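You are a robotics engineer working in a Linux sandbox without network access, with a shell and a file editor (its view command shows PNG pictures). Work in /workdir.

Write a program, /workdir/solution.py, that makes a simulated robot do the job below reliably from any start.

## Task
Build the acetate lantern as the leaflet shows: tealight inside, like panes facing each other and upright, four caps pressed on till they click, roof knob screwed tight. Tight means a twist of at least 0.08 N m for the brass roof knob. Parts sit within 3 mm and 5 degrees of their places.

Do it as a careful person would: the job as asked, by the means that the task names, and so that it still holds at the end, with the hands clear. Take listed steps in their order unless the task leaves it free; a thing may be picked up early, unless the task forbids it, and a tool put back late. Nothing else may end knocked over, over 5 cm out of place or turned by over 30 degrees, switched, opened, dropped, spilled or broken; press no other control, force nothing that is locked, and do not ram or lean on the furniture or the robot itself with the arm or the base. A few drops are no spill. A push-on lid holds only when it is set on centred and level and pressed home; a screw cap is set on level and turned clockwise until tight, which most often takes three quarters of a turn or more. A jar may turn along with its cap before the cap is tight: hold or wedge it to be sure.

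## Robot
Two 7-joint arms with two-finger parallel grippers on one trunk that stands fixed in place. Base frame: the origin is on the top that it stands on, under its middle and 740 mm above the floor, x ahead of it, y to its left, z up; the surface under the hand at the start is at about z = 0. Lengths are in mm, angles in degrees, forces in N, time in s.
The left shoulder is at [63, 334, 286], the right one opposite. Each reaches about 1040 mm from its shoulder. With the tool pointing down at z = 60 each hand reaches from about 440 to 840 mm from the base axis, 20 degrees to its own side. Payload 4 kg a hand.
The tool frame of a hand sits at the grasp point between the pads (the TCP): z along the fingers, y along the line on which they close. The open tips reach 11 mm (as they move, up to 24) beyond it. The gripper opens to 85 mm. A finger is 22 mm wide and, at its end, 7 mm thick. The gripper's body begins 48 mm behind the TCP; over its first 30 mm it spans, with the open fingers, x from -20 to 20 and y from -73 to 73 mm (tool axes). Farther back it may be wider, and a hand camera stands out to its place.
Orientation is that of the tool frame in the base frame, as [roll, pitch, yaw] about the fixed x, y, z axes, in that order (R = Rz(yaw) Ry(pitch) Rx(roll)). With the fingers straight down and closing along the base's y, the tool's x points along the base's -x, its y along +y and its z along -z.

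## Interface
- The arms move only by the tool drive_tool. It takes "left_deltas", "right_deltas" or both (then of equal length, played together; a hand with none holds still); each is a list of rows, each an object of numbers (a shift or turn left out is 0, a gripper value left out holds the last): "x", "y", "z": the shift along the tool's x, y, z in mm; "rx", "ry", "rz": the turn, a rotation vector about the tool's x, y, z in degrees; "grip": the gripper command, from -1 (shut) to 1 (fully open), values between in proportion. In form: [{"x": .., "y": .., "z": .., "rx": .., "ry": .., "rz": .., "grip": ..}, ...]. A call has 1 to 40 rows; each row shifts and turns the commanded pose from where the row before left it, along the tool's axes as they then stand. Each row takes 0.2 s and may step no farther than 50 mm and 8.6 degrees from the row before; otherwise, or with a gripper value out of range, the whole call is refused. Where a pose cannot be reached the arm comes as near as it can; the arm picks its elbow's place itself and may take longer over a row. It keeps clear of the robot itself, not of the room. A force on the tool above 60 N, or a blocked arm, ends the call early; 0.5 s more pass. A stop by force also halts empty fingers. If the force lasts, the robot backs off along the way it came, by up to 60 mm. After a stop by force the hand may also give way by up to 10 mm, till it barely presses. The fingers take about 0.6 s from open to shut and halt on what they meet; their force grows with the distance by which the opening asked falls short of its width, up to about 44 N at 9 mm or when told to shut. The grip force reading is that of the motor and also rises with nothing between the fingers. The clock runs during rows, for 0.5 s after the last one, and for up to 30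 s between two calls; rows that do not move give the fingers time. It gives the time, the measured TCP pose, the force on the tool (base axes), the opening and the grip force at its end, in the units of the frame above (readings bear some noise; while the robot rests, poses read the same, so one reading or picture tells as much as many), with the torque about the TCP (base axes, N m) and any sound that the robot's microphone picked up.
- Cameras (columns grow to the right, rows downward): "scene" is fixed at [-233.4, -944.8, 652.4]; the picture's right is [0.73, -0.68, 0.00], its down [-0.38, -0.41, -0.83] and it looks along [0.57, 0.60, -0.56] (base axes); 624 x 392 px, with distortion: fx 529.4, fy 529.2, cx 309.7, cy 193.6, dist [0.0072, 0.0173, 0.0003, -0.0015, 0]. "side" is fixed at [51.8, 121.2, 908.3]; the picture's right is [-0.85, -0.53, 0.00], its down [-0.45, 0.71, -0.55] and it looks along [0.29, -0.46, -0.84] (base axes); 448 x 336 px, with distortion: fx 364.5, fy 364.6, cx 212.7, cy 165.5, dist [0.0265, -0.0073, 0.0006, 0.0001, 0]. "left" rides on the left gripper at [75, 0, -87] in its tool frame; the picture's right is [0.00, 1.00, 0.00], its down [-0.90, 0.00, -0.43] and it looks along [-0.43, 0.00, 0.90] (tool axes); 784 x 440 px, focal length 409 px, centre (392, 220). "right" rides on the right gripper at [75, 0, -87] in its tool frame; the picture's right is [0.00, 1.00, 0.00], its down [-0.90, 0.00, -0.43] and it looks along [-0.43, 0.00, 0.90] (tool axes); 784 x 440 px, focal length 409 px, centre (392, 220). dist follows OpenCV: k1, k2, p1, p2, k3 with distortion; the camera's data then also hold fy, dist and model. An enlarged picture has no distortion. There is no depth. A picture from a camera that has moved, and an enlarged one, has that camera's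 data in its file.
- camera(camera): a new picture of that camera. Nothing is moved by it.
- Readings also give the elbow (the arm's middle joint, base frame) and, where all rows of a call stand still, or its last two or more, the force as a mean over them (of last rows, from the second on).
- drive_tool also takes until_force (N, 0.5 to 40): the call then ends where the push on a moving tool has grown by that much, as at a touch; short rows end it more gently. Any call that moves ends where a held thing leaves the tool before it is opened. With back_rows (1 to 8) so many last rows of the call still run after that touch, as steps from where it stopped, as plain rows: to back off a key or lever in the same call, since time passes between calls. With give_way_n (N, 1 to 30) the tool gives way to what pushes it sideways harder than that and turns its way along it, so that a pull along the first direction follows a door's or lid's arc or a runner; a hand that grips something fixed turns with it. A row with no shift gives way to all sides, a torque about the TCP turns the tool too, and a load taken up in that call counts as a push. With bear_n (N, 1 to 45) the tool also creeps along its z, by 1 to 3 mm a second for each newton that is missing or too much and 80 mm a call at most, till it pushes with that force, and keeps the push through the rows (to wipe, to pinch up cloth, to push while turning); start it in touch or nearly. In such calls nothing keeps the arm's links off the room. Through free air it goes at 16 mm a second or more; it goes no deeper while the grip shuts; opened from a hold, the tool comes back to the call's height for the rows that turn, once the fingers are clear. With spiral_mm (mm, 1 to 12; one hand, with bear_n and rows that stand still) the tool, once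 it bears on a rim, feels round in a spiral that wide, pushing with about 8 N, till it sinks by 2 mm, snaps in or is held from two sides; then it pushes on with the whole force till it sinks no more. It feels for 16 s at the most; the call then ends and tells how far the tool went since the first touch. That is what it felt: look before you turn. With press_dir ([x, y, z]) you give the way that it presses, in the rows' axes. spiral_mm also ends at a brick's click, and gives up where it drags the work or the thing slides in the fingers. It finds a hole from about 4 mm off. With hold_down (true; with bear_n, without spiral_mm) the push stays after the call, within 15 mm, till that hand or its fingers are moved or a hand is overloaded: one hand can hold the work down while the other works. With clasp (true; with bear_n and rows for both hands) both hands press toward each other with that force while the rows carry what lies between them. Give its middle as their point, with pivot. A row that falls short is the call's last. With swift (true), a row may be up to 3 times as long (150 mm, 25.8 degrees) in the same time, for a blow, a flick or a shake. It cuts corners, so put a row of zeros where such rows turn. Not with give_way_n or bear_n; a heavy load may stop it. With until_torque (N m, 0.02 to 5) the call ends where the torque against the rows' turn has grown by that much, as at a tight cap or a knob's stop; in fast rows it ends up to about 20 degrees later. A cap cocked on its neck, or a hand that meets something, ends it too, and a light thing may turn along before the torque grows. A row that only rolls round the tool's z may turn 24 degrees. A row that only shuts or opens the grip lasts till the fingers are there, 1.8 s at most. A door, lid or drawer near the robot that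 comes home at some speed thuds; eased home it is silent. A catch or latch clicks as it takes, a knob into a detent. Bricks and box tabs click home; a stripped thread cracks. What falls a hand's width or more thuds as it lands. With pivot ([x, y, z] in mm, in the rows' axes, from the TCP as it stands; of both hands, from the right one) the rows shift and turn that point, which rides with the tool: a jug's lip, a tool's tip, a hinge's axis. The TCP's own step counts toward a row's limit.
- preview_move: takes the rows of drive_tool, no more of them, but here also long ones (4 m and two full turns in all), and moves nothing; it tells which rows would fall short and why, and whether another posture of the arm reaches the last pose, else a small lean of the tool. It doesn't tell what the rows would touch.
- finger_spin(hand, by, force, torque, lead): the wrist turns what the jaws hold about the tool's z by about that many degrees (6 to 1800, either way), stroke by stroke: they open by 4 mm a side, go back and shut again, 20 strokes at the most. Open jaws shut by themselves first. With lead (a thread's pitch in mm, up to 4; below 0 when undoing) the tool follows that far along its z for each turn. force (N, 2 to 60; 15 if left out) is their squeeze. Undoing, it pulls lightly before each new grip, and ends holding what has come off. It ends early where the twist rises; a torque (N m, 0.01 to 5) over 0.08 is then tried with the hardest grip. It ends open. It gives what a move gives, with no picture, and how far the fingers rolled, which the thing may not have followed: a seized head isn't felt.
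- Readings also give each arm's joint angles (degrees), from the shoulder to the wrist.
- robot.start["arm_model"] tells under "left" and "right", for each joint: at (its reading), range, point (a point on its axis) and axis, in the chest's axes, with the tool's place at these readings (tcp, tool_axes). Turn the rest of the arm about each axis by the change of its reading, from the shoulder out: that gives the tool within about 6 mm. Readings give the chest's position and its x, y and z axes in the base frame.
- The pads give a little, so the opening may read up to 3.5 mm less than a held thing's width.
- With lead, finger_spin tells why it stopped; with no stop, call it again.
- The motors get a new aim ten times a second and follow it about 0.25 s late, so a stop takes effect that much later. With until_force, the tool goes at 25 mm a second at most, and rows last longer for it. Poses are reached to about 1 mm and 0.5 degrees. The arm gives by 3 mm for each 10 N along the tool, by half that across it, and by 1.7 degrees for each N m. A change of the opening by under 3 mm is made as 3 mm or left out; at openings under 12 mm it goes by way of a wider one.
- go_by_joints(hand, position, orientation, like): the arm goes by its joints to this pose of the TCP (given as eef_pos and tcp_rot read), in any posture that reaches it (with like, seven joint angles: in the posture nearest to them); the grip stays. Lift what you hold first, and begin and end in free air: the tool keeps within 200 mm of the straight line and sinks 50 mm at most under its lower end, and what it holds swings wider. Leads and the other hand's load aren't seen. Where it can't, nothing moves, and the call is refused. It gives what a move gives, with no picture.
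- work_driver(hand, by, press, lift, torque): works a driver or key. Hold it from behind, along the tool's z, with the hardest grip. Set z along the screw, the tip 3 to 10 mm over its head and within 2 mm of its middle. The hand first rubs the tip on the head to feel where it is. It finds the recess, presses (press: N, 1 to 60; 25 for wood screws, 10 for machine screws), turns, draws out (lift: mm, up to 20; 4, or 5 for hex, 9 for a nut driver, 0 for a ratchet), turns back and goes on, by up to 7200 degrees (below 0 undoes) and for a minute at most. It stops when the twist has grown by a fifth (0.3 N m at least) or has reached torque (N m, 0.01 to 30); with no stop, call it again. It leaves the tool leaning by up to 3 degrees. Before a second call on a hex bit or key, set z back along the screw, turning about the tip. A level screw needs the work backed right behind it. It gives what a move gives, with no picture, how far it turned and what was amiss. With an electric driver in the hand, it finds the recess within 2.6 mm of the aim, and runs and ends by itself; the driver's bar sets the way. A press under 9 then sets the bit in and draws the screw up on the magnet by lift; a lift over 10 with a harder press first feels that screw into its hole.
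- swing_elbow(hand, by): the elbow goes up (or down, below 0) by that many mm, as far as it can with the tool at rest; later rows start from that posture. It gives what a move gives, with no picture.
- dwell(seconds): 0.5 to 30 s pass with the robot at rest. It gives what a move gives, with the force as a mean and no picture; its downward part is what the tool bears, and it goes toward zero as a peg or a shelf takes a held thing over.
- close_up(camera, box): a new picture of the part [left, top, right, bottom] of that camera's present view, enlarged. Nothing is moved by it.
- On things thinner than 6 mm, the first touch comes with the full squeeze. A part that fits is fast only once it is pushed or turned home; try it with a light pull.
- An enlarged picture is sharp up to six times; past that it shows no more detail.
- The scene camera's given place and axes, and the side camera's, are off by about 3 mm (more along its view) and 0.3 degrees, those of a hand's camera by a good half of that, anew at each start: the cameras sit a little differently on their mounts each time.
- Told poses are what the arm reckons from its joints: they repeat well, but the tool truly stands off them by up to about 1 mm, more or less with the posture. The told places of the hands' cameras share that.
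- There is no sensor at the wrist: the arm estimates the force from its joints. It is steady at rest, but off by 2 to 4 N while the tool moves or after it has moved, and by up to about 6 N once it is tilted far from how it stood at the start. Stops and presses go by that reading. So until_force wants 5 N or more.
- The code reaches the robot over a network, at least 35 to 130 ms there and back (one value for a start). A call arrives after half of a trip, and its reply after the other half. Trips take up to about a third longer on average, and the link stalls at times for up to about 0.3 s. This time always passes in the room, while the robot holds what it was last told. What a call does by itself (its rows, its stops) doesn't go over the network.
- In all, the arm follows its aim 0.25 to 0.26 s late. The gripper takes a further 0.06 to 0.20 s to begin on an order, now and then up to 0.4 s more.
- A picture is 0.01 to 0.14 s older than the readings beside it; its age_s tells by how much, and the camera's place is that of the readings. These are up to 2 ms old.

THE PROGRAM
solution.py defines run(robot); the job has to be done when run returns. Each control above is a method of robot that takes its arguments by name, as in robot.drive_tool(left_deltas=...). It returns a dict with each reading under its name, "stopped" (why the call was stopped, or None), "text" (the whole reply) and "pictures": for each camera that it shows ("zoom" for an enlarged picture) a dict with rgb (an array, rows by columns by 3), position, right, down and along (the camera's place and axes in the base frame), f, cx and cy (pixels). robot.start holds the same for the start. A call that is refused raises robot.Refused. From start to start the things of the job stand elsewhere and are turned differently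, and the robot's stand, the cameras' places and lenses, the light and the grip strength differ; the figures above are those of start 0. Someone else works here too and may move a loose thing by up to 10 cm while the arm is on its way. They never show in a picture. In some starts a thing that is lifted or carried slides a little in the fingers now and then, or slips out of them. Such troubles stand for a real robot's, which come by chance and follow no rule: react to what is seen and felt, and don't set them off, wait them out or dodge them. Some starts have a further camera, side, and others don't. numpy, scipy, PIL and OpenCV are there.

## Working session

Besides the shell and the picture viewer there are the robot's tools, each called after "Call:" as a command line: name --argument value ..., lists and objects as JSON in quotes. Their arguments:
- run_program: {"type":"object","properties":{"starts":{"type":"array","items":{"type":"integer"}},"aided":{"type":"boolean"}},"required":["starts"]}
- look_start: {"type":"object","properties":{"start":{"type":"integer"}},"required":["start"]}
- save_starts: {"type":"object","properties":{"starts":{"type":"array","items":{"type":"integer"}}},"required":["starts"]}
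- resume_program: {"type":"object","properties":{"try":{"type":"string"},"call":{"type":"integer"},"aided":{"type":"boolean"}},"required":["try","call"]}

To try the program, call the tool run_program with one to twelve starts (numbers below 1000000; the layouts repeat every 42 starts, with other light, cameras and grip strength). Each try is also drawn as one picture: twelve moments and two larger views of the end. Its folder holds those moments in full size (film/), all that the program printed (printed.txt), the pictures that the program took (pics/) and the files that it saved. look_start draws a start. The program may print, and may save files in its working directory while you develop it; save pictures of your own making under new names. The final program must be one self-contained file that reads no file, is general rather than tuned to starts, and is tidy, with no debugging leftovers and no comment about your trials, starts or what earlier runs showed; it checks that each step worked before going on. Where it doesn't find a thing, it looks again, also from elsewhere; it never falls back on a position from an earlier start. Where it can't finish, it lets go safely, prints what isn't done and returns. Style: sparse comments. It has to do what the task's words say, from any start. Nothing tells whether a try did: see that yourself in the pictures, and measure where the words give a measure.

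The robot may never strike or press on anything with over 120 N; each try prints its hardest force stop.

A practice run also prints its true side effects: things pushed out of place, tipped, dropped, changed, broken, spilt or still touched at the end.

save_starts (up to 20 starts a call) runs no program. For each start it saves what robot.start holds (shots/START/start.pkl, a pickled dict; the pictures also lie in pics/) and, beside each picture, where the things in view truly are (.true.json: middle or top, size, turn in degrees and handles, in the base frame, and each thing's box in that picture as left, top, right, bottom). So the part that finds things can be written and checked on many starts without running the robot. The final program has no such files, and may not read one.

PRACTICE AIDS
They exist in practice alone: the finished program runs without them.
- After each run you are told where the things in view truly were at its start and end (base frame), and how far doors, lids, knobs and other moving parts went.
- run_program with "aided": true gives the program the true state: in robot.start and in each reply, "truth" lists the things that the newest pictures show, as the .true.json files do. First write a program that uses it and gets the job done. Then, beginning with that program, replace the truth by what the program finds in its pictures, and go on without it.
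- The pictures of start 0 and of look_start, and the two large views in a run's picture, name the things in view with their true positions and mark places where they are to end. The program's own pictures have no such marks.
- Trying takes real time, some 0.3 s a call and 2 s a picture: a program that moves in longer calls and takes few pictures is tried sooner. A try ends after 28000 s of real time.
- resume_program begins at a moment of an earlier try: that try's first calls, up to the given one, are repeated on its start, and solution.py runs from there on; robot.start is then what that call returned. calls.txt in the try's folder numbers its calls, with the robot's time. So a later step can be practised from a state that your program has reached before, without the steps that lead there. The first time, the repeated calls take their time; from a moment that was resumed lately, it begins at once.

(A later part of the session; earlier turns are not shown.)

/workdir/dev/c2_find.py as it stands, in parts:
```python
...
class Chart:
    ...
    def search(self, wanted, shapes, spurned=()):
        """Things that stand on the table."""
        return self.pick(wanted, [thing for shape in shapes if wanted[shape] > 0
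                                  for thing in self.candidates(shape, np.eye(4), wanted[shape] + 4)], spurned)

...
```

```bash
cd /workdir; sed -n 260,490p dev/g_job.py; cat show.py; cat dev/t15.py dev/t14.py dev/y_stub.py
```

```text
        """Grips a part; tells False, without touching it, if it lies otherwise than planned."""
        arm, part, hold, (_, stand, way) = plan.arm, plan.part, plan.hold, plan.source
        if not part.fallen:
            part.pose = stand
        expected, tool = part.pose, stand @ plan.grasp
        self.travel(arm, shifted(tool, way * max(60, self.top() + 20 - tool[2, 3])), hold.opening)
        self.find_part(part, arm.look(around(part.corners, 14 + 10 * part.fallen)))
        if part.pose[:3, 2] @ expected[:3, 2] < 0.97:
            return False
        stand = at_height(footing(part) @ inverse(footing(Thing(part.shape, expected))) @ stand, stand[2, 3])
        tool = stand @ plan.grasp
        self.shunned.append(tool)
        arm.move(shifted(tool, way * (arm.aim[2, 3] - tool[2, 3])))
        poised = shifted(tool, way * (part.corners[:, 2].max() - stand[2, 3] - hold.tips + 12))
        blocked = arm.feel(poised, 9)
        if not blocked:
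            arm.correct(poised)
        if blocked or arm.feel(tool, 9):
            log("blocked", blocked, ps(inverse(tool) @ arm.pose), arm.force, arm.reply["stopped"]) #dbg
            raise Trouble(f"the fingers met something on their way down to the {part.shape.name}")
        arm.held = inverse(arm.pose) @ (part.pose if part.fallen else stand)
        arm.held[1, 3] = plan.grasp[1, 3]
        width = arm.grip(0)
        log("grip", width, "err", ps(inverse(tool) @ arm.pose), arm.force, "t", arm.reply["t"]) #dbg
        if not least_width(part.shape) < width < hold.width + 2:
            raise Trouble(f"the fingers missed the {part.shape.name}")
        self.shunned.pop()
        arm.load = part
        return True

    def lift(self, arm, way):
        self.loose.remove(arm.load)
        arm.move(shifted(arm.aim, way * 22), step=8)
        if way is not UP:
            arm.move(shifted(arm.aim, way * max(0, self.top() - arm.load.place[2])))

    def make_room(self):
        """Slides the empty base a little if, where it stands, some part could not be fitted."""
        base, planner = self.built["base"], self.planner()
        place = planner.better_place(base, [step for step in STEPS if step[0].shape is not KNOB])
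        plan = place is not None and planner.carries([base], [place]).get((0, 0))
        if plan:
            log("== slide base", ps(base.pose), ps(place), plan.arm.name, round(lean_of(plan.grasp))) #dbg
            move = place @ inverse(base.pose)
            self.seize(plan)
            blocked = plan.arm.feel(move @ plan.arm.aim, 12)
            self.let_go(plan.arm)
            self.find_lantern(plan.arm.look())
            if blocked:
                raise Trouble("the base does not slide")

    def let_go(self, arm):
        part, arm.load = arm.load, None
        arm.grip(max(part.shape.hold.opening, arm.width + 12))
        arm.move(raised(arm.aim, max(70, self.top() + 20 - arm.aim[2, 3])))
        return part

    def set_down(self, arm, pose):
        """Stands the load on the table."""
        self.travel(arm, raised(pose, self.top()) @ inverse(arm.held))
        self.find_load(arm, arm.look(around(arm.load.corners, 25)), 0.7)
        if not arm.feel(raised(pose, 10) @ inverse(arm.held), 6):
            arm.feel(raised(pose, -5) @ inverse(arm.held), 6, 1.3)
        arm.ease()
        part = self.let_go(arm)
        part.pose = at_height(footing(part), 0)
        self.loose.append(part)

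    def put(self, arm, seat, target):
        """Brings the load into its seat and makes it fast."""
        part, guides = arm.load, [self.built[name] for name in seat.guides]
        likeness = inverse(self.goal(seat)) @ target

        def tool(height, aside=(0, 0), turn=0.0):
            return self.goal(seat) @ likeness @ upright(*aside, height, turn) @ inverse(arm.held)

        def height():
            return part.place[2] - self.goal(seat)[2, 3]

        def off(): return ps(inverse(self.goal(seat) @ likeness) @ arm.pose @ arm.held) #dbg

        self.travel(arm, self.vantage(arm, at_height(target, self.top()) @ inverse(arm.held), guides))
        self.find_guides(arm, guides)
        above = at_height(tool(0), arm.aim[2, 3])
        arm.follow(between(arm.aim, above) + between(above, tool(min(height(), seat.depth + 25))))
        if arm.feel(tool(seat.depth + 8), 6, 3):
            arm.move(raised(arm.aim, 6))

        outward = carry(inverse(self.goal(seat) @ likeness), self.built["base"].place)[:2] * -POST_SPREAD / PITCH
        doubt_z, arm.clicked = 0.7, False
        for aside in RETRIES:
            rim = carry(self.goal(seat), (0, 0, seat.depth))[None]
            view = arm.look(np.vstack([around(part.corners, 4), around(rim, 32)]))
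            self.find_load(arm, view, doubt_z)
            before = guides[0].pose.copy() #dbg
            share = fit(guides, [view], (0.8, 0.8, 0, 0, 0, 0.1) if len(guides) < 4 else (0.1, 0.1, 0, 0, 0, 0), None, self.things())
            debug("near", view, guides, self.things(), share, ps(inverse(before) @ guides[0].pose)) #dbg
            log("sight", off()) #dbg
            if height() > seat.depth - 2.5:
                arm.move(tool(seat.depth + 3, aside), step=3)
                log("poise", off(), arm.force) #dbg
            touched = height() > seat.depth - 4 and arm.feel(tool(seat.depth - 5, aside), 6, 1.3)
            log("enter", touched, off(), arm.force) #dbg
            if part.shape is FRAME and not touched:
                # the pins have shoulders, and the side away from the fingers would rest on them unfelt
                angles = np.linspace(0, 6 * np.pi, 30)
                touched = arm.drive([tool(11 - 0.4 * a, (np.cos(a), np.sin(a))) for a in angles], until_force=9)
                log("wiggle", touched, off(), arm.force) #dbg
            touched = touched or (height() > 9 and arm.feel(tool(4), 9))
            touched = touched or arm.feel(tool(-5, outward * (part.shape is POST)), 6, 1.3)
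            log("seat", touched, off(), arm.force) #dbg
            if height() < (seat.depth - 3 if seat.depth < 10 else 4) or (part.shape is KNOB and height() < seat.depth + 2):
                break
            if abs(height() - seat.depth) < 4:
                arm.held, doubt_z = arm.held @ upright(0, 0, seat.depth - height()), 0.1
            arm.move(raised(arm.aim, 6))
        else:
            self.shunned.append(tool(0))
            raise Trouble(f"the {part.shape.name} does not go in")
        if part.shape is KNOB:
            self.screw(arm)
        elif part.shape is CAP:
            for force in (26, 34, 40):
                if not arm.clicked:
                    arm.feel(raised(arm.aim, -22), force, 2)
                    log("press", force, arm.clicked, off(), arm.force) #dbg
                    arm.ease()
        arm.ease()
        self.let_go(arm)

        view = arm.look(around(np.vstack([part.corners, *map(crown, guides)]), 8))
        self.find_lantern(view, [part])
        part.pose = self.goal(seat) @ likeness
        share = fit([part], [view], (1.5, 1.5, 0.1, 0.05, 0.05, 2 * bool(part.shape.symmetry)), {0: 2, 1: 2}, self.things())
        debug("check", view, [part], self.things(), share, agreement(part, [view], self.things()), ps(inverse(self.goal(seat) @ likeness) @ part.pose)) #dbg
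        if share < 0.6:
            raise Trouble(f"the {part.shape.name} did not stay in its place")
        self.built[seat.name] = part

    def screw(self, arm):
        """Turns the knob until the twist rises, and once more to see that it turns no farther."""
        for _ in range(7):
            reply = arm.read(self.robot.finger_spin(hand=arm.name, by=1800, force=20, torque=KNOB_TORQUE, lead=KNOB_PITCH))
            arm.aim = arm.pose
            log("spin", ps(arm.pose), reply["stopped"], reply["fingers rolled"], reply["strokes"], "t", reply["t"]) #dbg
            if "rose to the torque" in (reply["stopped"] or "") and reply["fingers rolled"] < 30:
                return True
        return False

    # ------------------------------------------------------------ the whole job

    def choose(self, seats):
        """The next part to take for these seats, and how."""
        shape, goals, planner = seats[0].shape, [self.goal(seat) for seat in seats], self.planner()
        parts = [thing for thing in self.loose if thing.shape is shape]
        if not parts:
            raise Trouble(f"no {shape.name} is to be seen")
        fallen = [part for part in parts if part.fallen]
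        if fallen:
            plan = planner.righting(fallen[0], planner.stages(shape, goals))
        else:
            plan = planner.pairing(parts, goals) or planner.staging(parts, goals)
        if plan is None:
            raise Trouble(f"the {shape.name} is out of reach")
        return plan

    def deliver(self, arm, seats):
        """Brings the load to the first seat that it can reach, or else to a spot where it can be gripped better."""
        part, planner, grasp = arm.load, self.planner(), inverse(arm.held)
        goals = [self.goal(seat) for seat in seats]
        for seat, goal in zip(seats, goals):
            if part.shape is not KNOB or tilt_of(grasp) < 5:
                if target := planner.stance(arm, part, likenesses(part.shape, goal), grasp):
                    return self.put(arm, seat, target.pose)
        spots = planner.stages(part.shape, goals)
        target, tilt = planner.release(arm, part, arm.held, arm.width + 12, spots)
        if target is None:
            raise Trouble(f"there is no place for the {part.shape.name}")
        log("stage", ps(target.pose), tilt) #dbg
        return self.set_down(arm, target.pose)

    def advance(self, seats):
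        arm = next((arm for arm in self.arms if arm.load), None)
        if arm is None:
            plan = self.choose(seats)
            arm = plan.arm
            log("==", seats[plan.goal or 0].name if plan.goal is not None else seats[0].shape.name, arm.name, round(lean_of(plan.grasp)), round(plan.cost, 1), plan.source.way, "t", arm.reply["t"]) #dbg
            if plan.goal is not None:
                seats = [seats[plan.goal]]
            if plan.part.shape is FRAME:
                self.survey_posts(arm, seats[0])
            if not self.seize(plan):
                return
            self.lift(arm, plan.source.way)
        self.deliver(arm, seats)

    def survey_posts(self, arm, seat):
        guides = [self.built[name] for name in seat.guides]
        offset = self.goal(seat)[:2, 3] - arm.shoulder[:2]
        hover = tool_pose((*self.goal(seat)[:2, 3], self.top() + 45), np.degrees(np.arctan2(offset[1], offset[0])))
        self.travel(arm, self.vantage(arm, hover, guides), 85)
        self.find_guides(arm, guides)

    def build(self):
        self.unfold()
        for attempt in range(PATIENCE):
            try:
                if attempt:
                    self.withdraw()
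                self.survey()
                if len(self.built) == 1 and not any(arm.load for arm in self.arms):
                    self.make_room()
                for _ in range(60):
                    if self.open_seats():
                        self.advance(self.open_seats()[0])
                break
            except (Trouble, self.robot.Refused) as trouble:
                log("TROUBLE", trouble) #dbg
                print(f"Trying again: {trouble}.")
                if "to be seen" in str(trouble) or "out of reach" in str(trouble): break #dbg
        for arm in self.arms:
            self.park(arm)


def run(robot):
    Job(robot).build()
import sys
for f in 'a_geom b_shapes c_vision dbg'.split(): exec(open(f'/workdir/dev/{f}.py').read())
SH={s.name:s for s in [v for v in globals().values() if isinstance(v,Shape)]+list(PANES.values())}
def load(run,n):
    d=pickle.load(open(f'/workdir/runs/{run}/d{int(n):03d}.pkl','rb'))
    v=View(dict(rgb=cv2.imdecode(d['png'],1),f=d['f'],cx=d['c'][0],cy=d['c'][1]),d['tool'],d['mount'],d['opening'])
    mk=lambda L:[Thing(SH[n],p) for n,p in L if n in SH]
    return v,mk(d['things']),mk(d['others']),d['tag']
if __name__=='__main__':
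    cols,scale=int(sys.argv[1]),float(sys.argv[2]); ims=[]
    for a in sys.argv[3:]:
        if '_' in a: run=a; continue
        v,T,O,tag=load(run,a.strip('r')); im=draw(v,[] if 'r' in a else T,T+O); cv2.putText(im,f'{run} {a} {tag}',(4,16),0,.55,(0,255,255),1); ims.append(im)
    tile(ims,cols,scale=scale)
# offline planning of whole jobs from the truth
for f in 'a_geom b_shapes c_vision c2_find d_arm f_plan g_job dbg sim'.split(): exec(open(f'/workdir/dev/{f}.py').read())
sys.path.append("."); import truth_tab, time
def log(*a): pass
def setup(n):
    job=Job(FakeRobot(n)); T=from_truth(truth_tab.things(n)); job.built['base']=next(t for t in T if t.shape is BASE); job.loose=[t for t in T if t.shape is not BASE]
    job.clutter=~((CHART[...,0]>20)&(CHART[...,0]<600)&(CHART[...,1]<420)&(CHART[...,1]>min(t.place[1] for t in T)-60))
    y=job.built['base'].place[1]
    job.backdrop=[Thing(WALL,np.eye(4)),leaflet(y-200,y+200)]
    return job
if __name__=='__main__':
  for n in map(int,sys.argv[1:]):
    job=setup(n); out=[]; t0=time.time()
    while job.open_seats():
        seats=job.open_seats()[0]; shape=seats[0].shape
        parts=[t for t in job.loose if t.shape is shape]
        if not parts: break
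        goals=[job.goal(s) for s in seats]; P=job.planner(); plan=P.pairing(parts,goals)
        if plan is None:
            if os.environ.get('WHY'):
                print(n,shape.name,'base',ps(job.built['base'].pose)[[0,1,5]].round(),'parts',[ps(p.pose)[[0,1,5]].round() for p in parts],'goals',[g[:2,3].round() for g in goals])
                for arm in job.arms:
                    for nm,poses in [('src',levelled(p.pose)) for p in parts]+[('tgt',g) for g in goals]:
                        print('  ',arm.name,nm,[l for l in LEANS+STEEP if P.stance(arm,parts[0],likenesses(shape,poses),grasp_pose(shape.hold,l,0),aslant=nm=='src')], 'slack',round(max(arm.slack(q@grasp_pose(shape.hold,l,0)) for q in likenesses(shape,poses) for l in LEANS)))
            pl=P.staging(parts,goals)
            out.append(f'{shape.name}:'+('STAGE' if pl else 'NONE')+str(parts[0].place[:2].round())); part,j=(pl.part if pl else parts[0]),0
        else:
            part,j=plan.part,plan.goal; out.append(f'{plan.arm.name[0]}{lean_of(plan.grasp):.0f}/{plan.cost:.0f}')
        part.pose=goals[j]; job.loose.remove(part); job.built[seats[j].name]=part
    print(n,'%.0fs'%(time.time()-t0),' '.join(o for o in out if ':' in o or not os.environ.get('BRIEF')),flush=True)
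# offline stock-taking on saved surveys
for f in 'a_geom b_shapes c_vision c2_find d_arm f_plan g_job dbg sim'.split(): exec(open(f'/workdir/dev/{f}.py').read())
sys.path.append("."); import truth_tab, time
VERB='-v' in sys.argv
def log(*a):
    if VERB or a[0].startswith('STOCK'): print(*[round(x,2) if isinstance(x,float) else x for x in a])
for run in [a for a in sys.argv[1:] if a!='-v']:
    n=int(run.split('start')[1])
    V=[v for t,v in load_views(f'runs/{run}/survey.pkl')]
    for idx in((0,4,5),(1,2,3)):
        g=grey_of([V[i] for i in idx])
        for i in idx: V[i].grey=g
    T=from_truth(truth_tab.things(n%42))
    job=Job(FakeRobot(n)); t0=time.time(); job.take_stock(Chart(V),True); print(run,'time %.1f'%(time.time()-t0))
    for t in job.things():
        c=[o for o in T if o.shape is t.shape]
        print(' ',t.shape.name,np.array(t.proof),'%.1f'%min([apart(o.pose,t.pose) for o in c]) if c else t.place,end=';')
    print()
KIND={'lantern base':BASE,'lantern post':POST,'battery tealight':TEALIGHT,'green lantern pane':PANES['green'],'red lantern pane':PANES['red'],'lantern top frame':FRAME,'copper lantern roof':ROOF,'gold post cap':CAP,'brass roof knob':KNOB}
_T={}
_look=Arm.look
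def _l(self,points=None):
    v=_look(self,points)
    if points is None:
        for t in self.robot.dwell(seconds=0.5).get('truth',[]): _T[(t['name'],tuple(t['centre']))]=t
    return v
Arm.look=_l
def stub_find(job,views):
    pickle.dump([('s',dict(rgb=v.rgb,f=v.f,cx=v.centre[0]+.5,cy=v.centre[1]+.5),v.tool,inverse(v.tool)@v.camera,v.opening) for v in views],open('survey.pkl','wb'))
    for t in job.robot.start['truth']: _T[(t['name'],tuple(t['centre']))]=t
    T=list(_T.values()); log([(t['name'],t['centre']) for t in T if t['name'] not in KIND or 'knob' in t['name']])
    out=[Thing(KIND[t['name']],upright(*t['centre'][:2],t['foot_top_z'][0],t['yaw'])) for t in T if t['name'] in KIND]
    for rack,names in((POST_RACK,('post',)),(PANE_RACK,('green pane','red pane'))):
        P=np.array([t.place for t in out if t.shape.name in names])
        u=np.linalg.svd(P-P.mean(0))[2][0]; out.append(Thing(rack,upright(*P.mean(0)[:2],0,np.degrees(np.arctan2(u[1],u[0])))))
    return out
```

View /workdir/start0/pics/000_scene.png

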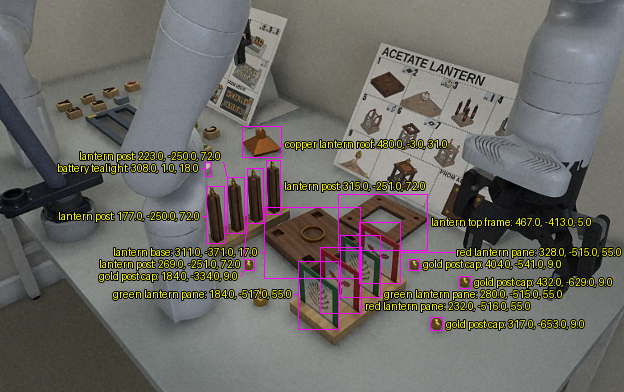

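```bash
cd /workdir; grep -v "cand" runs/028_start33/log.txt | cut -c1-190 | head -230
```

```text
STOCK missing [] []
== tealight left -22 9.30 [0.00 0.00 1.00] t 26.00
  1 take tealight 0.98 0.74 [2.59 0.16 -0.81 -0.00 -0.00 -0.00] [1.20]
grip 36.70 err [-0.00 0.14 0.20 0.10 0.30 -0.00] [2.40 -0.80 2.00] t 82.60
  2 lantern base 0.99 [-0.51 -1.67 -0.26 -0.00 0.00 -0.08]
  3 load tealight 0.93 [-0.87 -0.06 -1.39 -0.01 0.06 -0.00] [0.93] t 92.80
  4 near base 0.90 [0.29 -0.10 0.00 -0.00 0.00 -0.13]
sight [-0.48 0.14 14.86 0.09 0.16 0.06]
poise [-0.15 -0.11 11.06 0.09 0.16 0.06] [2.90 -1.90 3.30]
enter False [0.66 -0.17 2.77 0.18 0.16 0.10] [1.00 -0.90 1.60]
seat True [0.85 -0.30 0.06 0.09 0.16 0.06] [1.20 -2.60 3.00]
  5 lantern base 1.00 [-0.51 -0.27 0.73 -0.00 0.00 0.07]
  6 check tealight 1.00 0.86 [0.91 -0.32 -0.04 0.00 -0.01 -0.00]
== post 1 left -15 9.60 [0.00 0.00 1.00] t 101.20
  7 take post 0.89 0.71 [-0.37 0.98 -0.04 0.00 0.00 0.64] [1.10]
grip 18.00 err [0.54 0.33 0.11 -0.17 -0.10 0.26] [0.90 -1.00 3.90] t 113.80
  8 lantern base 1.00 [-0.26 0.28 0.38 -0.00 0.00 0.08]
  9 load post 0.84 [-0.09 0.16 -0.84 0.07 0.01 -0.10] [0.84 0.79 0.79 0.48 0.45 0.47 0.48 0.47 0.38] t 123.50
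  10 near base 1.00 [0.31 0.34 -0.00 0.00 0.00 -0.00]
sight [0.53 0.23 19.91 0.07 0.01 -0.25]
poise [0.37 0.07 15.31 0.07 0.01 -0.25] [2.50 -2.30 1.80]
enter False [0.31 0.26 7.51 0.07 0.01 -0.25] [3.00 -2.80 3.00]
seat True [0.15 -0.21 0.01 0.07 0.01 -0.25] [3.20 -4.30 3.70]
  11 lantern base 1.00 [-0.12 -0.42 0.11 0.00 0.00 -0.02]
  12 check post 0.90 0.83 [0.07 -0.36 -0.01 0.01 -0.00 -0.49]
== post 4 right 22 8.40 [0.00 0.00 1.00] t 63.50
  13 take post 0.98 0.86 [0.26 -0.18 -0.52 0.00 0.00 -0.46] [1.24]
grip 18.00 err [0.24 0.37 0.01 -0.01 -0.10 -0.02] [0.00 1.30 0.20] t 154.70
  14 lantern base 0.96 [0.73 1.55 -0.33 -0.00 0.00 0.04]
  15 load post 0.98 [-0.57 0.06 -0.89 0.07 0.14 0.06] [0.98] t 165.10
  16 near base 0.99 [0.35 -0.01 -0.00 -0.00 -0.00 -0.05]
sight [-1.18 -0.73 19.17 -0.02 0.14 0.10]
poise [-0.82 -0.14 15.38 -0.02 0.24 0.10] [0.10 -1.70 0.80]
enter False [-0.60 -0.23 6.57 -0.02 0.14 0.10] [-1.00 -0.60 0.40]
seat True [-0.69 -0.20 -0.62 -0.02 0.24 0.10] [-0.10 -0.50 0.10]
  17 lantern base 0.96 [-0.33 0.15 -0.35 -0.00 0.00 0.02]
  18 check post 0.95 0.95 [0.25 -0.16 -0.03 -0.02 0.01 -0.15]
== post 2 right 30 10.50 [0.00 0.00 1.00] t 173.60
  19 take post 0.98 0.84 [-0.03 0.04 -0.28 0.00 0.00 0.72] [1.23]
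grip 18.00 err [0.48 -0.13 0.65 0.23 -0.10 -0.13] [0.00 0.30 -0.10] t 184.50
  20 lantern base 0.94 [0.24 -0.06 0.19 0.00 0.00 -0.25]
  21 load post 0.97 [-0.91 -0.31 -0.66 -0.00 0.16 -0.09] [0.97] t 193.90
  22 near base 1.00 [-0.25 -0.03 -0.00 -0.00 0.00 0.09]
sight [-0.78 0.09 19.48 -0.00 0.26 -0.08]
poise [0.58 0.61 14.85 0.26 -0.04 -0.03] [0.90 -0.10 -0.30]
enter False [-0.12 0.17 7.35 0.26 -0.04 -0.03] [0.30 -0.90 1.00]
seat True [-0.08 0.39 0.05 0.26 -0.04 -0.03] [0.70 0.50 -0.10]
  23 lantern base 0.98 [0.17 0.11 -0.15 0.00 0.00 0.10]
  24 check post 0.98 0.93 [0.29 0.37 -0.01 0.01 0.01 -0.06]
== post 3 right 15 7.20 [0.00 0.00 1.00] t 202.60
  25 take post 0.96 0.91 [0.34 -0.45 0.49 -0.00 -0.00 6.30] [1.23]
grip 18.00 err [1.28 0.01 0.55 0.29 0.40 -0.06] [0.90 1.30 0.20] t 214.10
  26 lantern base 0.95 [0.24 0.37 -0.25 -0.00 -0.00 -0.02]
  27 load post 0.95 [-3.25 -0.33 -1.44 -0.11 0.73 -0.04] [0.95] t 223.60
  28 near base 0.94 [-0.15 -0.08 0.00 0.00 -0.00 0.06]
sight [-2.25 0.04 18.79 0.09 0.73 -0.12]
poise [1.04 -0.51 14.92 -0.30 -0.07 -0.12] [-0.30 0.40 0.20]
enter False [0.56 -0.66 7.32 -0.30 -0.07 -0.12] [-0.50 0.90 0.50]
seat True [0.76 -0.28 0.02 -0.30 -0.07 -0.12] [-1.50 1.30 2.30]
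  29 lantern base 0.97 [-0.34 0.02 -0.07 -0.00 -0.00 0.06]
  30 check post 0.95 0.93 [0.60 -0.14 -0.03 0.03 0.01 0.48]
== pane 3 right 15 11.10 [0.00 0.00 1.00] t 232.00
  31 take green pane 0.96 0.96 [0.00 3.55 -0.13 2.34 -0.00 0.27] [1.25 1.24 1.08 1.07 0.93]
grip 2.20 err [0.16 -0.08 -0.24 0.24 -0.00 0.16] [-0.50 2.50 1.90] t 244.60
  32 lantern base 0.95 [0.75 -0.67 -0.13 -0.00 -0.00 0.00]
  33 guide post 0.89 [-0.12 0.06 0.00 0.07 0.05 -0.19]
  34 guide post 0.97 [-0.24 0.01 0.00 0.04 0.06 0.56]
  35 load green pane 0.97 [0.64 -0.03 -0.01 0.16 0.01 -0.18] [0.97] t 253.40
  36 near post 0.99 [-0.06 0.24 -0.00 -0.00 -0.00 -0.05]
sight [0.99 0.87 109.81 0.45 -0.09 -0.24]
poise [0.34 0.50 104.60 -0.03 -0.29 -0.21] [-0.50 1.70 0.60]
enter False [-0.25 0.14 95.91 -0.32 0.11 0.27] [0.90 2.20 1.10]
seat True [0.17 0.32 4.11 -0.32 0.01 0.27] [-0.50 0.00 1.80]
  37 load green pane 0.92 [0.00 0.01 0.02 0.00 -0.00 -0.02] [0.92] t 263.70
  38 near post 0.94 [0.06 -0.29 0.00 0.00 0.00 -0.01]
sight [-0.03 -0.18 9.83 -0.32 0.11 0.36]
enter False [-0.03 -0.18 9.83 -0.32 0.11 0.36] [0.20 1.10 0.30]
seat True [-0.10 0.81 4.34 0.16 0.31 -0.17] [-0.10 1.80 2.90]
  39 load green pane 0.93 [0.00 0.00 0.02 0.00 -0.00 -0.03] [0.93] t 267.70
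  40 near post 0.96 [0.03 0.18 0.00 -0.00 0.00 -0.06]
sight [-0.12 0.37 10.46 0.16 0.30 -0.14]
enter False [-0.12 0.37 10.46 0.16 0.30 -0.14] [-1.00 0.40 0.10]
seat True [1.28 0.07 4.14 -0.03 -0.30 -0.09] [-0.30 0.20 1.00]
  41 load green pane 0.93 [0.01 0.02 0.06 0.00 -0.01 -0.03] [0.93] t 271.80
  42 near post 0.96 [-0.21 0.08 0.00 -0.00 0.00 -0.06]
sight [0.76 -0.15 10.41 -0.03 -0.30 -0.06]
enter False [0.76 -0.15 10.41 -0.03 -0.30 -0.06] [-1.20 1.20 -1.80]
seat True [0.68 0.62 4.31 0.07 -0.30 -0.09] [-0.80 1.00 1.60]
  43 load green pane 0.93 [0.01 0.01 0.08 0.00 -0.01 -0.03] [0.93] t 275.80
  44 near post 0.96 [0.19 -0.25 0.00 0.00 0.00 -0.06]
sight [0.28 -0.25 10.09 -0.02 -0.31 -0.04]
enter False [0.28 -0.25 10.09 -0.02 -0.31 -0.04] [-0.30 2.10 -0.80]
seat True [0.02 0.03 4.39 -0.22 -0.01 -0.08] [-0.20 1.70 2.90]
  45 load green pane 0.92 [0.00 0.02 0.02 -0.00 -0.00 -0.01] [0.92] t 280.00
  46 near post 0.99 [-0.11 -0.12 -0.00 0.00 0.00 -0.05]
sight [-0.36 -0.23 9.82 -0.22 0.08 -0.04]
enter False [-0.36 -0.23 9.82 -0.22 0.08 -0.04] [-0.40 1.30 0.30]
seat True [-0.12 0.59 4.52 0.17 0.29 -0.05] [0.00 1.90 3.00]
  47 load green pane 0.92 [0.01 -0.00 0.03 0.00 -0.00 -0.01] [0.92] t 284.00
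  48 near post 0.93 [0.19 -0.15 0.00 -0.00 -0.00 0.00]
sight [-0.33 0.27 9.85 0.17 0.28 -0.06]
enter False [-0.33 0.27 9.85 0.17 0.28 -0.06] [0.20 0.60 0.60]
seat True [-0.04 0.05 4.25 0.17 0.08 0.04] [0.10 1.90 0.50]
  49 load green pane 0.93 [0.01 0.02 0.07 0.00 -0.01 -0.03] [0.93] t 288.00
  50 near post 0.96 [-0.14 0.07 0.00 -0.00 -0.00 -0.03]
sight [-0.22 -0.01 10.31 0.17 0.07 -0.06]
enter False [-0.22 -0.01 10.31 0.17 0.07 -0.06] [-0.50 2.00 0.10]
seat True [-0.09 0.24 4.31 0.17 0.07 0.04] [-0.90 1.30 0.90]
TROUBLE the green pane does not go in
   lantern [228.88 -417.65 -0.12 -0.00 0.00 72.34] 0.94
   lantern [228.88 -417.65 -0.12 -0.00 0.00 72.34] 0.94
STOCK missing [] []
  51 lantern base 0.92 [-1.28 -0.14 -0.23 0.00 0.00 0.25]
  52 guide post 0.97 [-0.11 0.02 0.00 -0.08 0.01 0.05]
  53 guide post 0.91 [-0.10 0.58 0.00 -0.04 -0.04 0.41]
  54 load green pane 0.97 [0.32 0.11 -0.18 0.02 0.06 -0.00] [0.97] t 349.40
  55 near post 0.93 [-0.42 0.05 0.00 -0.00 0.00 -0.09]
sight [-0.18 0.53 109.86 0.10 0.14 -0.16]
poise [-0.03 0.21 104.76 0.10 0.24 -0.06] [0.10 1.30 -1.40]
enter False [-0.21 0.31 97.06 0.10 0.14 -0.16] [0.90 1.20 -0.90]
seat True [1.88 -0.66 5.55 -0.29 -0.56 -0.15] [-0.40 0.50 -0.40]
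  56 load green pane 0.70 [0.01 -0.05 -2.34 0.01 -0.02 -0.05] [0.54 0.70 0.70 0.67 -0.06 -0.06 -0.06 -0.06 -0.06] t 359.90
  57 near post 0.95 [0.19 0.10 0.00 0.00 -0.00 -0.04]
sight [1.47 0.63 9.71 0.10 -0.28 -0.17]
enter False [1.47 0.63 9.71 0.10 -0.28 -0.17] [0.00 -0.10 -1.70]
seat True [1.45 -0.71 3.21 -0.18 -0.48 -0.09] [-0.20 0.70 0.00]
  58 lantern base 0.96 [0.32 -0.05 0.54 0.00 -0.00 -0.11]
  59 check green pane 1.00 0.88 [0.04 -0.64 0.00 -0.04 -0.00 0.32]
== pane 1 right 30 27.90 [0.00 0.00 1.00] t 365.30
  60 take green pane 0.85 0.94 [-0.30 4.31 -0.02 2.61 0.00 -0.29] [1.13 1.13 1.11 1.10 1.08]
grip 2.20 err [0.12 0.07 -0.12 0.20 -0.30 0.00] [0.40 1.10 2.70] t 380.30
  61 lantern base 0.94 [1.35 -0.22 0.05 0.00 -0.00 0.07]
  62 guide post 0.98 [-0.05 0.02 0.00 -0.02 0.04 0.19]
  63 guide post 0.96 [-0.06 0.01 0.00 0.09 0.02 0.58]
  64 load green pane 1.00 [0.63 0.32 -0.25 -0.10 0.02 -0.20] [1.00] t 390.10
  65 near post 0.98 [-0.15 -0.02 -0.00 0.00 -0.00 -0.07]
sight [0.63 0.50 109.23 -0.01 0.12 -0.44]
poise [-0.05 -0.03 104.23 -0.01 0.12 -0.44] [0.70 -0.30 2.80]
enter False [-0.13 0.52 96.63 -0.01 0.12 0.06] [0.60 1.20 3.90]
seat True [1.64 -0.21 0.91 -0.18 0.02 0.06] [0.20 0.00 1.90]
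  66 lantern base 0.90 [-0.02 0.02 0.18 0.00 -0.00 -0.03]
  67 check green pane 1.00 0.88 [0.00 -0.48 0.00 -0.01 0.00 0.25]
== pane 4 right 22 9.10 [0.00 0.00 1.00] t 402.20
  68 take red pane 0.94 0.93 [-0.70 4.07 0.10 2.53 0.00 -0.06] [1.22 1.21 1.02 0.98 0.90]
grip 2.20 err [0.25 -0.15 0.17 0.15 -0.00 -0.14] [-0.40 1.20 0.50] t 414.20
  69 lantern base 0.94 [-0.52 0.42 -0.10 0.00 -0.00 -0.09]
  70 guide post 0.94 [-0.29 -0.15 0.00 0.03 0.05 0.47]
  71 guide post 0.98 [0.10 -0.18 0.00 -0.03 -0.07 1.14]
  72 load red pane 0.98 [0.53 0.08 -0.02 0.22 0.01 -0.09] [0.98] t 424.50
  73 near post 0.94 [-0.19 -0.18 0.00 -0.00 0.00 0.00]
sight [1.40 0.76 110.56 0.41 -0.08 -0.16]
poise [0.48 0.84 105.17 0.41 0.02 -0.16] [0.30 0.40 0.70]
enter False [0.09 -0.22 97.17 -0.05 0.11 0.12] [0.00 -0.40 0.80]
seat True [-0.06 -0.21 0.66 -0.05 0.01 0.12] [1.50 0.70 1.00]
  74 lantern base 0.96 [-0.29 -0.03 -0.13 -0.00 -0.00 0.04]
  75 check red pane 1.00 0.77 [0.07 -0.15 0.00 -0.02 -0.00 0.43]
== pane 2 right 15 9.00 [0.00 0.00 1.00] t 437.10
  76 take red pane 0.89 0.96 [0.06 4.47 -0.17 3.04 -0.00 0.09] [1.18 1.18 1.01 1.00 0.93]
grip 2.20 err [-0.01 0.45 0.22 0.05 -0.10 -0.17] [0.50 0.60 0.70] t 450.40
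  77 lantern base 0.94 [-0.00 0.48 0.07 0.00 0.00 0.05]
  78 guide post 0.88 [-0.11 -0.34 0.00 -0.09 0.03 -0.41]
  79 guide post 0.93 [0.15 0.07 0.00 0.02 -0.03 0.41]
  80 load red pane 0.97 [0.71 0.13 -0.02 0.09 0.01 0.03] [0.97] t 460.30
  81 near post 0.95 [0.46 0.32 0.00 0.00 0.00 -0.08]
sight [0.21 0.38 110.13 0.19 0.21 0.00]
poise [-0.11 0.07 104.53 0.19 0.21 -0.10] [-0.20 1.30 0.10]
enter False [0.00 -0.21 97.22 -0.20 0.01 0.01] [0.10 1.30 -0.10]
seat True [0.76 -0.60 0.62 -0.20 0.01 0.01] [-0.30 0.90 0.40]
  82 lantern base 0.88 [0.29 -0.50 0.29 -0.00 -0.00 -0.26]
  83 check red pane 1.00 0.68 [0.02 -0.90 0.00 -0.02 -0.00 0.48]
== top frame right 15 7.50 [0.00 0.00 1.00] t 472.40
  84 lantern base 0.96 [-0.20 -0.07 -0.27 0.00 -0.00 0.11]
  85 guide post 0.93 [-0.41 0.11 0.00 0.00 0.10 -0.19]
  86 guide post 0.96 [-0.42 -0.66 0.00 -0.04 0.04 -0.66]
  87 guide post 0.97 [-0.40 -0.10 0.00 0.00 0.04 0.33]
  88 guide post 0.97 [0.08 0.31 0.00 0.01 0.04 -0.37]
  89 take top frame 0.99 0.96 [-0.10 -0.39 -0.57 -0.00 -0.00 0.08] [1.28]
grip 31.00 err [-0.50 0.01 -0.59 -0.06 0.20 0.14] [-1.10 0.70 -0.20] t 489.80
  90 lantern base 0.94 [0.30 0.46 0.24 0.00 -0.00 -0.13]
  91 guide post 0.96 [0.00 -0.21 0.00 -0.06 -0.00 0.19]
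  92 guide post 0.94 [-0.20 0.05 0.00 0.07 0.09 0.03]
  93 guide post 0.88 [0.06 0.08 -0.00 0.02 0.02 0.27]
  94 guide post 0.94 [0.14 -0.05 0.00 -0.05 -0.04 -0.52]
  95 load top frame 0.86 [-0.08 0.06 -2.08 0.04 0.03 -0.05] [0.86 0.81 0.81] t 498.80
  96 near post 0.88 [0.35 0.09 -0.00 -0.00 0.00 0.00]
sight [-0.50 0.19 25.10 0.04 0.03 0.16]
poise [-0.46 0.41 21.80 0.04 0.03 0.16] [-1.00 1.00 -1.10]
enter False [-0.47 0.10 14.20 0.04 0.03 0.16] [-0.30 1.40 0.20]
wiggle None [1.26 0.30 3.68 0.14 0.12 0.23] [-0.90 1.10 -0.40]
seat True [0.89 -0.12 0.01 0.04 0.43 0.26] [-0.10 0.80 -0.90]
  97 lantern base 0.76 [0.23 -0.18 -0.23 0.00 -0.00 0.09]
  98 check top frame 0.92 0.97 [0.29 -0.47 -0.18 -0.01 -0.04 0.03]
== cap 2 right 22 11.30 [0.00 0.00 1.00] t 513.40
  99 take cap 0.79 0.94 [-0.91 1.52 -1.00 -0.00 0.00 -0.00] [1.07 1.07 0.76 0.74 0.72]
grip 16.90 err [0.17 0.17 -0.36 0.20 0.50 -0.00] [-1.20 1.70 0.30] t 531.70
  100 lantern base 0.88 [0.09 0.28 -0.53 -0.00 -0.00 0.06]
  101 guide post 1.00 [0.10 0.06 0.00 -0.01 -0.02 -0.06]
  102 load cap 0.98 [-0.53 0.04 -1.57 -0.00 -0.02 -0.00] [0.98] t 542.70
  103 near post 0.94 [0.26 -0.21 -0.00 -0.00 0.00 -0.00]
sight [-0.80 0.26 15.57 -0.09 -0.12 -0.05]
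poise [0.00 -0.07 12.38 -0.09 -0.02 -0.05] [0.60 0.30 -0.60]
enter True [0.09 -0.03 8.28 -0.09 -0.02 -0.05] [0.90 -0.20 0.60]
seat True [0.09 -0.03 8.28 -0.09 -0.02 -0.05] [0.90 -0.20 0.60]
  104 load cap 0.92 [-0.30 -0.02 -0.97 0.00 -0.03 0.00] [0.79 0.92 0.33 0.37 0.38] t 547.30
  105 near post 0.92 [-0.36 0.22 0.00 -0.00 -0.00 -0.00]
sight [-0.10 -0.12 14.13 -0.09 -0.05 -0.05]
poise [-0.12 0.04 12.05 0.28 0.25 0.00] [-0.60 -0.70 -0.60]
enter True [0.34 -0.17 8.04 0.09 0.15 -0.12] [0.20 0.60 0.00]
seat True [0.34 -0.17 8.04 0.09 0.15 -0.12] [0.20 0.60 0.00]
  106 load cap 0.89 [-0.01 -0.00 -0.97 -0.00 -0.02 -0.00] [0.79 0.89 0.33 0.34 0.38] t 551.90
  107 near post 0.91 [0.23 -0.31 -0.00 0.00 0.00 -0.00]
sight [-0.08 -0.10 13.83 0.09 0.12 -0.12]
poise [0.57 0.59 11.83 0.09 0.12 -0.02] [-1.50 0.20 1.10]
enter True [1.03 0.16 8.13 0.09 0.12 -0.02] [0.50 1.40 1.40]
seat True [1.03 0.16 8.13 0.09 0.12 -0.02] [0.50 1.40 1.40]
  108 load cap 0.91 [0.02 -0.01 -0.87 -0.00 -0.02 -0.00] [0.80 0.91 0.24 0.33 0.35] t 556.60
  109 near post 0.89 [-0.07 0.27 0.00 -0.00 -0.00 -0.00]
sight [0.80 -0.06 13.63 0.09 0.10 -0.12]
poise [-0.49 -0.19 11.83 0.09 0.10 -0.12] [0.00 -0.20 0.00]
enter False [-1.21 0.10 4.03 0.09 0.10 -0.12] [-1.50 1.10 -0.40]
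seat True [-0.88 -0.01 1.41 -0.28 -0.19 -0.07] [-1.20 1.30 0.90]
HEARD heard: snap t 563.20
press 26 True [0.18 -0.40 -2.80 0.09 -0.30 -0.22] [-1.50 0.40 1.10]
  110 lantern base 0.80 [0.10 0.28 -0.01 -0.00 -0.00 0.06]
  111 check cap 0.98 0.96 [-0.50 -0.31 0.02 -0.00 0.00 0.00]
== cap 4 right 8 8.70 [0.00 0.00 1.00] t 566.10
  112 take cap 1.00 0.93 [-0.29 0.50 -1.40 -0.00 0.00 0.00] [1.28]
grip 16.90 err [0.31 -0.38 -0.18 0.17 -0.10 -0.20] [-0.50 1.60 -0.60] t 581.50
  113 lantern base 0.81 [-0.53 -0.16 0.78 -0.00 -0.00 -0.07]
  114 guide post 0.99 [0.54 0.06 0.00 0.00 0.01 0.09]
```

```bash
cd /workdir; for f in runs/*/log.txt; do grep -H "SLIP\|slipped" $f | cut -c1-170; done | head -40; echo; for f in runs/028*/log.txt; do echo $f; grep " load " $f | awk '{ok=0; s=$0; sub(/.*\[/,"",x); print}' | python3 -c "
import sys,re
for l in sys.stdin:
    m=re.search(r'load (.*?) ([\d.\-]+) \[(.*?)\].* t ([\d.]+)',l)
    v=list(map(float,m.group(3).split()))
    if abs(v[2])>2.6: print('   ',m.group(1),m.group(2),v[:3],m.group(4))
"; done
```

```text
runs/023_start2/log.txt:SLIP tealight [222.73 86.69 154.01] t 86.20 width 0.00
runs/023_start2/log.txt:TROUBLE the tealight slipped out of the right hand
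runs/028_start16/log.txt:SLIP post [241.44 31.58 36.30] t 150.70 width 0.00
runs/028_start16/log.txt:TROUBLE the post slipped out of the right hand
runs/028_start24/log.txt:SLIP tealight [267.00 -158.04 164.49] t 80.80 width 0.00
runs/028_start24/log.txt:TROUBLE the tealight slipped out of the right hand
runs/028_start24/log.txt:SLIP roof [369.10 -300.46 175.50] t 1006.70 width 0.00
runs/028_start24/log.txt:TROUBLE the roof slipped out of the right hand
runs/028_start9/log.txt:SLIP green pane [247.81 -2.60 152.19] t 365.10 width 0.00
runs/028_start9/log.txt:TROUBLE the green pane slipped out of the left hand

runs/028_start0/log.txt
    post 0.83 [-0.36, 0.06, -2.71] 222.80
runs/028_start15/log.txt
    top frame 0.63 [-0.16, 0.41, -2.61] 776.10
runs/028_start16/log.txt
    tealight 0.88 [-0.17, -0.0, -3.16] 110.60
runs/028_start17/log.txt
runs/028_start23/log.txt
runs/028_start24/log.txt
    post 0.93 [-1.12, -0.17, -2.77] 650.90
runs/028_start30/log.txt
    red pane 0.71 [-0.39, -0.16, -14.96] 831.00
runs/028_start33/log.txt
    cap 0.94 [0.01, -0.01, -2.75] 601.20
runs/028_start4/log.txt
    post 0.91 [0.28, -0.04, -3.34] 250.50
runs/028_start9/log.txt
    green pane 0.93 [0.02, -0.04, -16.65] 275.00
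```

```bash
cd /workdir; for s in 9 16 24; do echo == $s; grep -v "cand" runs/028_start$s/log.txt | grep -B7 -A3 "SLIP" | cut -c1-170; done
```

```text
== 9
STOCK missing [] []
MISS right [0.70 -3.21 -0.04 -0.03 -0.20 -0.19] [-42.40 -15.00 11.60 103.90 5.50 69.20 -6.60]
  51 lantern base 0.83 [0.42 0.42 0.21 0.00 0.00 0.07]
  52 guide post 0.94 [-0.94 1.36 -0.00 0.04 -0.02 0.79]
  53 guide post 0.93 [0.26 -0.64 -0.00 -0.07 -0.03 -2.12]
HEARD heard: thud t 365.10
STOP stopped in row 2 (left hand): the held thing left the tool; the commanded pose is now the measured one
SLIP green pane [247.81 -2.60 152.19] t 365.10 width 0.00
TROUBLE the green pane slipped out of the left hand
   lantern [295.92 -5.05 0.10 -0.00 0.00 87.84] 0.91
   lantern [457.94 -5.29 0.10 -0.00 0.00 86.13] 0.35
== 16
  7 lantern base 0.97 [-0.33 0.08 -0.24 0.00 -0.00 -0.02]
  8 check tealight 0.96 0.80 [1.07 0.12 -0.01 0.01 -0.01 -0.00]
== post 2 right 0 4.90 [0.00 0.00 1.00] t 75.70
  9 take post 0.92 0.56 [0.71 0.63 -0.64 -0.00 0.00 -1.72] [1.09]
grip 18.00 err [-0.91 -0.18 -0.56 0.10 0.10 0.18] [-0.30 0.00 0.50] t 140.80
  10 lantern base 0.99 [0.97 -1.64 0.10 0.00 -0.00 0.02]
STOP stopped in row 5 (right hand): the held thing left the tool; the commanded pose is now the measured one
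SLIP post [241.44 31.58 36.30] t 150.70 width 0.00
TROUBLE the post slipped out of the right hand
   lantern [295.54 -7.83 -0.46 -0.00 -0.00 8.71] 0.97
   lantern [295.54 -7.83 -0.46 -0.00 -0.00 8.71] 0.96
== 24
STOCK missing [] []
== tealight right 22 8.60 [0.00 0.00 1.00] t 38.10
  1 take tealight 0.95 0.57 [-1.70 0.01 -1.54 -0.00 0.00 0.00] [1.12]
grip 36.90 err [0.62 0.25 -0.06 0.10 0.00 -0.00] [0.10 1.50 0.40] t 77.40
HEARD heard: thud t 80.80
STOP stopped in row 9 (right hand): the held thing left the tool; the commanded pose is now the measured one
SLIP tealight [267.00 -158.04 164.49] t 80.80 width 0.00
TROUBLE the tealight slipped out of the right hand
   lantern [292.03 -413.24 0.00 0.00 -0.00 78.86] 0.97
   lantern [292.03 -413.24 0.00 0.00 -0.00 78.86] 0.97
--
  114 lantern base 0.80 [-0.03 0.77 0.02 -0.00 0.00 -0.16]
  115 check cap 0.83 0.95 [-1.14 0.06 0.02 0.00 -0.00 -0.00]
== roof right 8 5.80 [0.00 0.00 1.00] t 987.30
  116 take roof 0.82 0.93 [-0.96 -0.47 -0.88 0.00 0.00 -0.02] [1.10 1.10 0.37 0.37 0.33]
grip 20.10 err [-0.33 0.40 -0.90 -0.03 -0.00 -0.24] [0.90 0.90 1.00] t 1002.80
HEARD heard: thud t 1006.70
STOP stopped in row 11 (right hand): the held thing left the tool; the commanded pose is now the measured one
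SLIP roof [369.10 -300.46 175.50] t 1006.70 width 0.00
TROUBLE the roof slipped out of the right hand
   lantern [291.49 -412.95 -2.80 0.00 -0.00 79.07] 0.86
   lantern [291.49 -412.94 -2.80 0.00 -0.00 79.07] 0.86
```

```bash
cd /workdir; sed -n 1,12p runs/028_start17/calls.txt | cut -c1-220; wc -l runs/028_start17/calls.txt; for s in 0 17 4; do echo == $s; grep -v cand runs/028_start$s/log.txt | grep "MISS\|TROUBLE\|^==" | cut -c1-170 | tail -14; done; cat dev/sim.py dev/dbg.py
```

```text
1 1.3 s drive_tool
2 2.1 s drive_tool
3 10.1 s go_by_joints
4 17.4 s go_by_joints
5 18.2 s drive_tool
6 19.4 s dwell
7 19.5 s camera
8 21.4 s drive_tool
9 22.5 s dwell
10 22.6 s camera
11 24.6 s drive_tool
12 25.8 s dwell
70 runs/028_start17/calls.txt
== 0
== post 1 left -15 7.10 [0.00 0.00 1.00] t 154.00
== post 3 right 15 7.10 [0.00 0.00 1.00] t 191.10
== pane 3 right 8 8.80 [0.00 0.00 1.00] t 272.90
== pane 1 right 30 16.10 [0.00 0.00 1.00] t 310.10
== pane 4 right 22 7.90 [0.00 0.00 1.00] t 344.70
== pane 2 right 15 7.00 [0.00 0.00 1.00] t 380.50
== top frame right 0 7.00 [0.00 0.00 1.00] t 418.20
== cap 2 right 15 9.30 [0.00 0.00 1.00] t 462.90
== cap 4 right 8 7.70 [0.00 0.00 1.00] t 501.20
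== cap 3 right 8 7.20 [0.00 0.00 1.00] t 544.00
== cap left 46 15.20 [0.18 1.02 1.00] t 241.40
MISS left [59.69 80.83 -62.67 90.59 -77.43 76.61] [50.00 71.60 -41.60 25.10 1.70 117.30 -57.60]
TROUBLE the left arm did not get there: out of reach
MISS left [-716.31 414.53 -70.03 -32.30 -45.50 100.59] [49.60 71.40 -41.40 25.00 1.70 117.20 -57.40]
== 17
== tealight right 30 9.80 [0.00 0.00 1.00] t 41.50
== post 3 right 22 8.60 [0.00 0.00 1.00] t 100.10
MISS right [-2.94 -1.29 -13.90 -0.15 0.77 -0.57] [-175.50 -51.50 -88.40 123.10 -39.00 84.50 48.80]
TROUBLE the right arm did not get there: out of reach
MISS right [3.94 -2.21 -7.14 -0.40 0.10 0.00] [-148.10 -30.50 -43.40 101.30 -36.00 85.00 43.80]
== 4
== post 2 left 8 5.10 [0.00 0.00 1.00] t 114.40
== post 3 left 0 4.50 [0.00 0.00 1.00] t 147.90
== post 4 right 0 4.50 [0.00 0.00 1.00] t 77.10
== post 1 right 0 3.60 [0.00 0.00 1.00] t 229.80
== pane 1 right 0 5.80 [0.00 0.00 1.00] t 259.80
== pane 3 left 0 4.90 [0.00 0.00 1.00] t 188.10
== pane 4 right 0 5.80 [0.00 0.00 1.00] t 301.50
== pane 2 left 0 5.10 [0.00 0.00 1.00] t 347.10
== top frame left 0 4.10 [0.00 0.00 1.00] t 431.10
== cap 2 left -15 8.70 [0.00 0.00 1.00] t 476.20
== cap 1 right 8 6.70 [0.00 0.00 1.00] t 391.70
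MISS right [8.23 -1.14 -0.51 -0.29 2.47 0.05] [55.40 26.80 -21.00 88.50 10.20 72.50 -3.50]
TROUBLE the right arm did not get there: out of reach
MISS right [-6.82 -0.47 13.10 0.91 -0.70 0.47] [-22.90 -17.30 25.80 106.70 11.30 68.00 -13.60]
class FakeRobot:
    def __init__(s,n): s.start=pickle.load(open(f'shots/{n}/start.pkl','rb'))
KIND={'lantern base':BASE,'lantern post':POST,'battery tealight':TEALIGHT,'green lantern pane':PANES['green'],'red lantern pane':PANES['red'],'lantern top frame':FRAME,'copper lantern roof':ROOF,'gold post cap':CAP,'brass roof knob':KNOB}
def from_truth(T):
    out=[Thing(KIND[t['name']],upright(*t['centre'][:2],t['foot_top_z'][0],t['yaw'])) for t in T if t['name'] in KIND]
    for rack,names in((POST_RACK,('post',)),(PANE_RACK,('green pane','red pane'))):
        P=np.array([t.place for t in out if t.shape.name in names])
        if len(P)==4:
            u=np.linalg.svd(P-P.mean(0))[2][0]; out.append(Thing(rack,upright(*P.mean(0)[:2],0,np.degrees(np.arctan2(u[1],u[0])))))
    return out
import pickle, json, glob, sys, os
np.set_printoptions(precision=2,suppress=True,linewidth=170)
def cam_of(p):
    C=np.eye(4); C[:3,:3]=Rotation.from_matrix(np.array([p['right'],p['down'],p['along']]).T).as_matrix(); C[:3,3]=p['position']; return C
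def file_view(f,opening=85):
    p=json.load(open(f.replace('.png','.json'))); p['rgb']=cv2.imread(f)[:,:,::-1].copy()
    return View(p,cam_of(p)@inverse(MOUNT),MOUNT,opening)
def draw(view,things,others=(),k=1,fing=True):
    im=cv2.resize(view.rgb[:,:,::-1],None,fx=k,fy=k,interpolation=cv2.INTER_CUBIC)
    for t in things:
        P,_=edge_points(t,view,[view.fingers]*fing+[o for o in others if o is not t])
        for u in (view.project(carry(t.pose,P))+0.5)*k-0.5: cv2.circle(im,tuple(int(round(x*16)) for x in u),10,(255,255,0),-1,cv2.LINE_AA,4)
    return im
def tile(ims,cols,out='/tmp/m.png',scale=1):
    h=max(i.shape[0] for i in ims);w=max(i.shape[1] for i in ims)
    W=np.zeros((h*((len(ims)+cols-1)//cols),w*cols,3),np.uint8)
    for k,i in enumerate(ims): W[h*(k//cols):h*(k//cols)+i.shape[0],w*(k%cols):w*(k%cols)+i.shape[1]]=i
    cv2.imwrite(out,cv2.resize(W,None,fx=scale,fy=scale,interpolation=cv2.INTER_AREA))
def ps(T): return np.r_[T[:3,3],Rotation.from_matrix(T[:3,:3]).as_euler('xyz',degrees=True)]
def load_views(f):
    return [(t,View(p,T,M,o)) for t,p,T,M,o in pickle.load(open(f,'rb'))]
```

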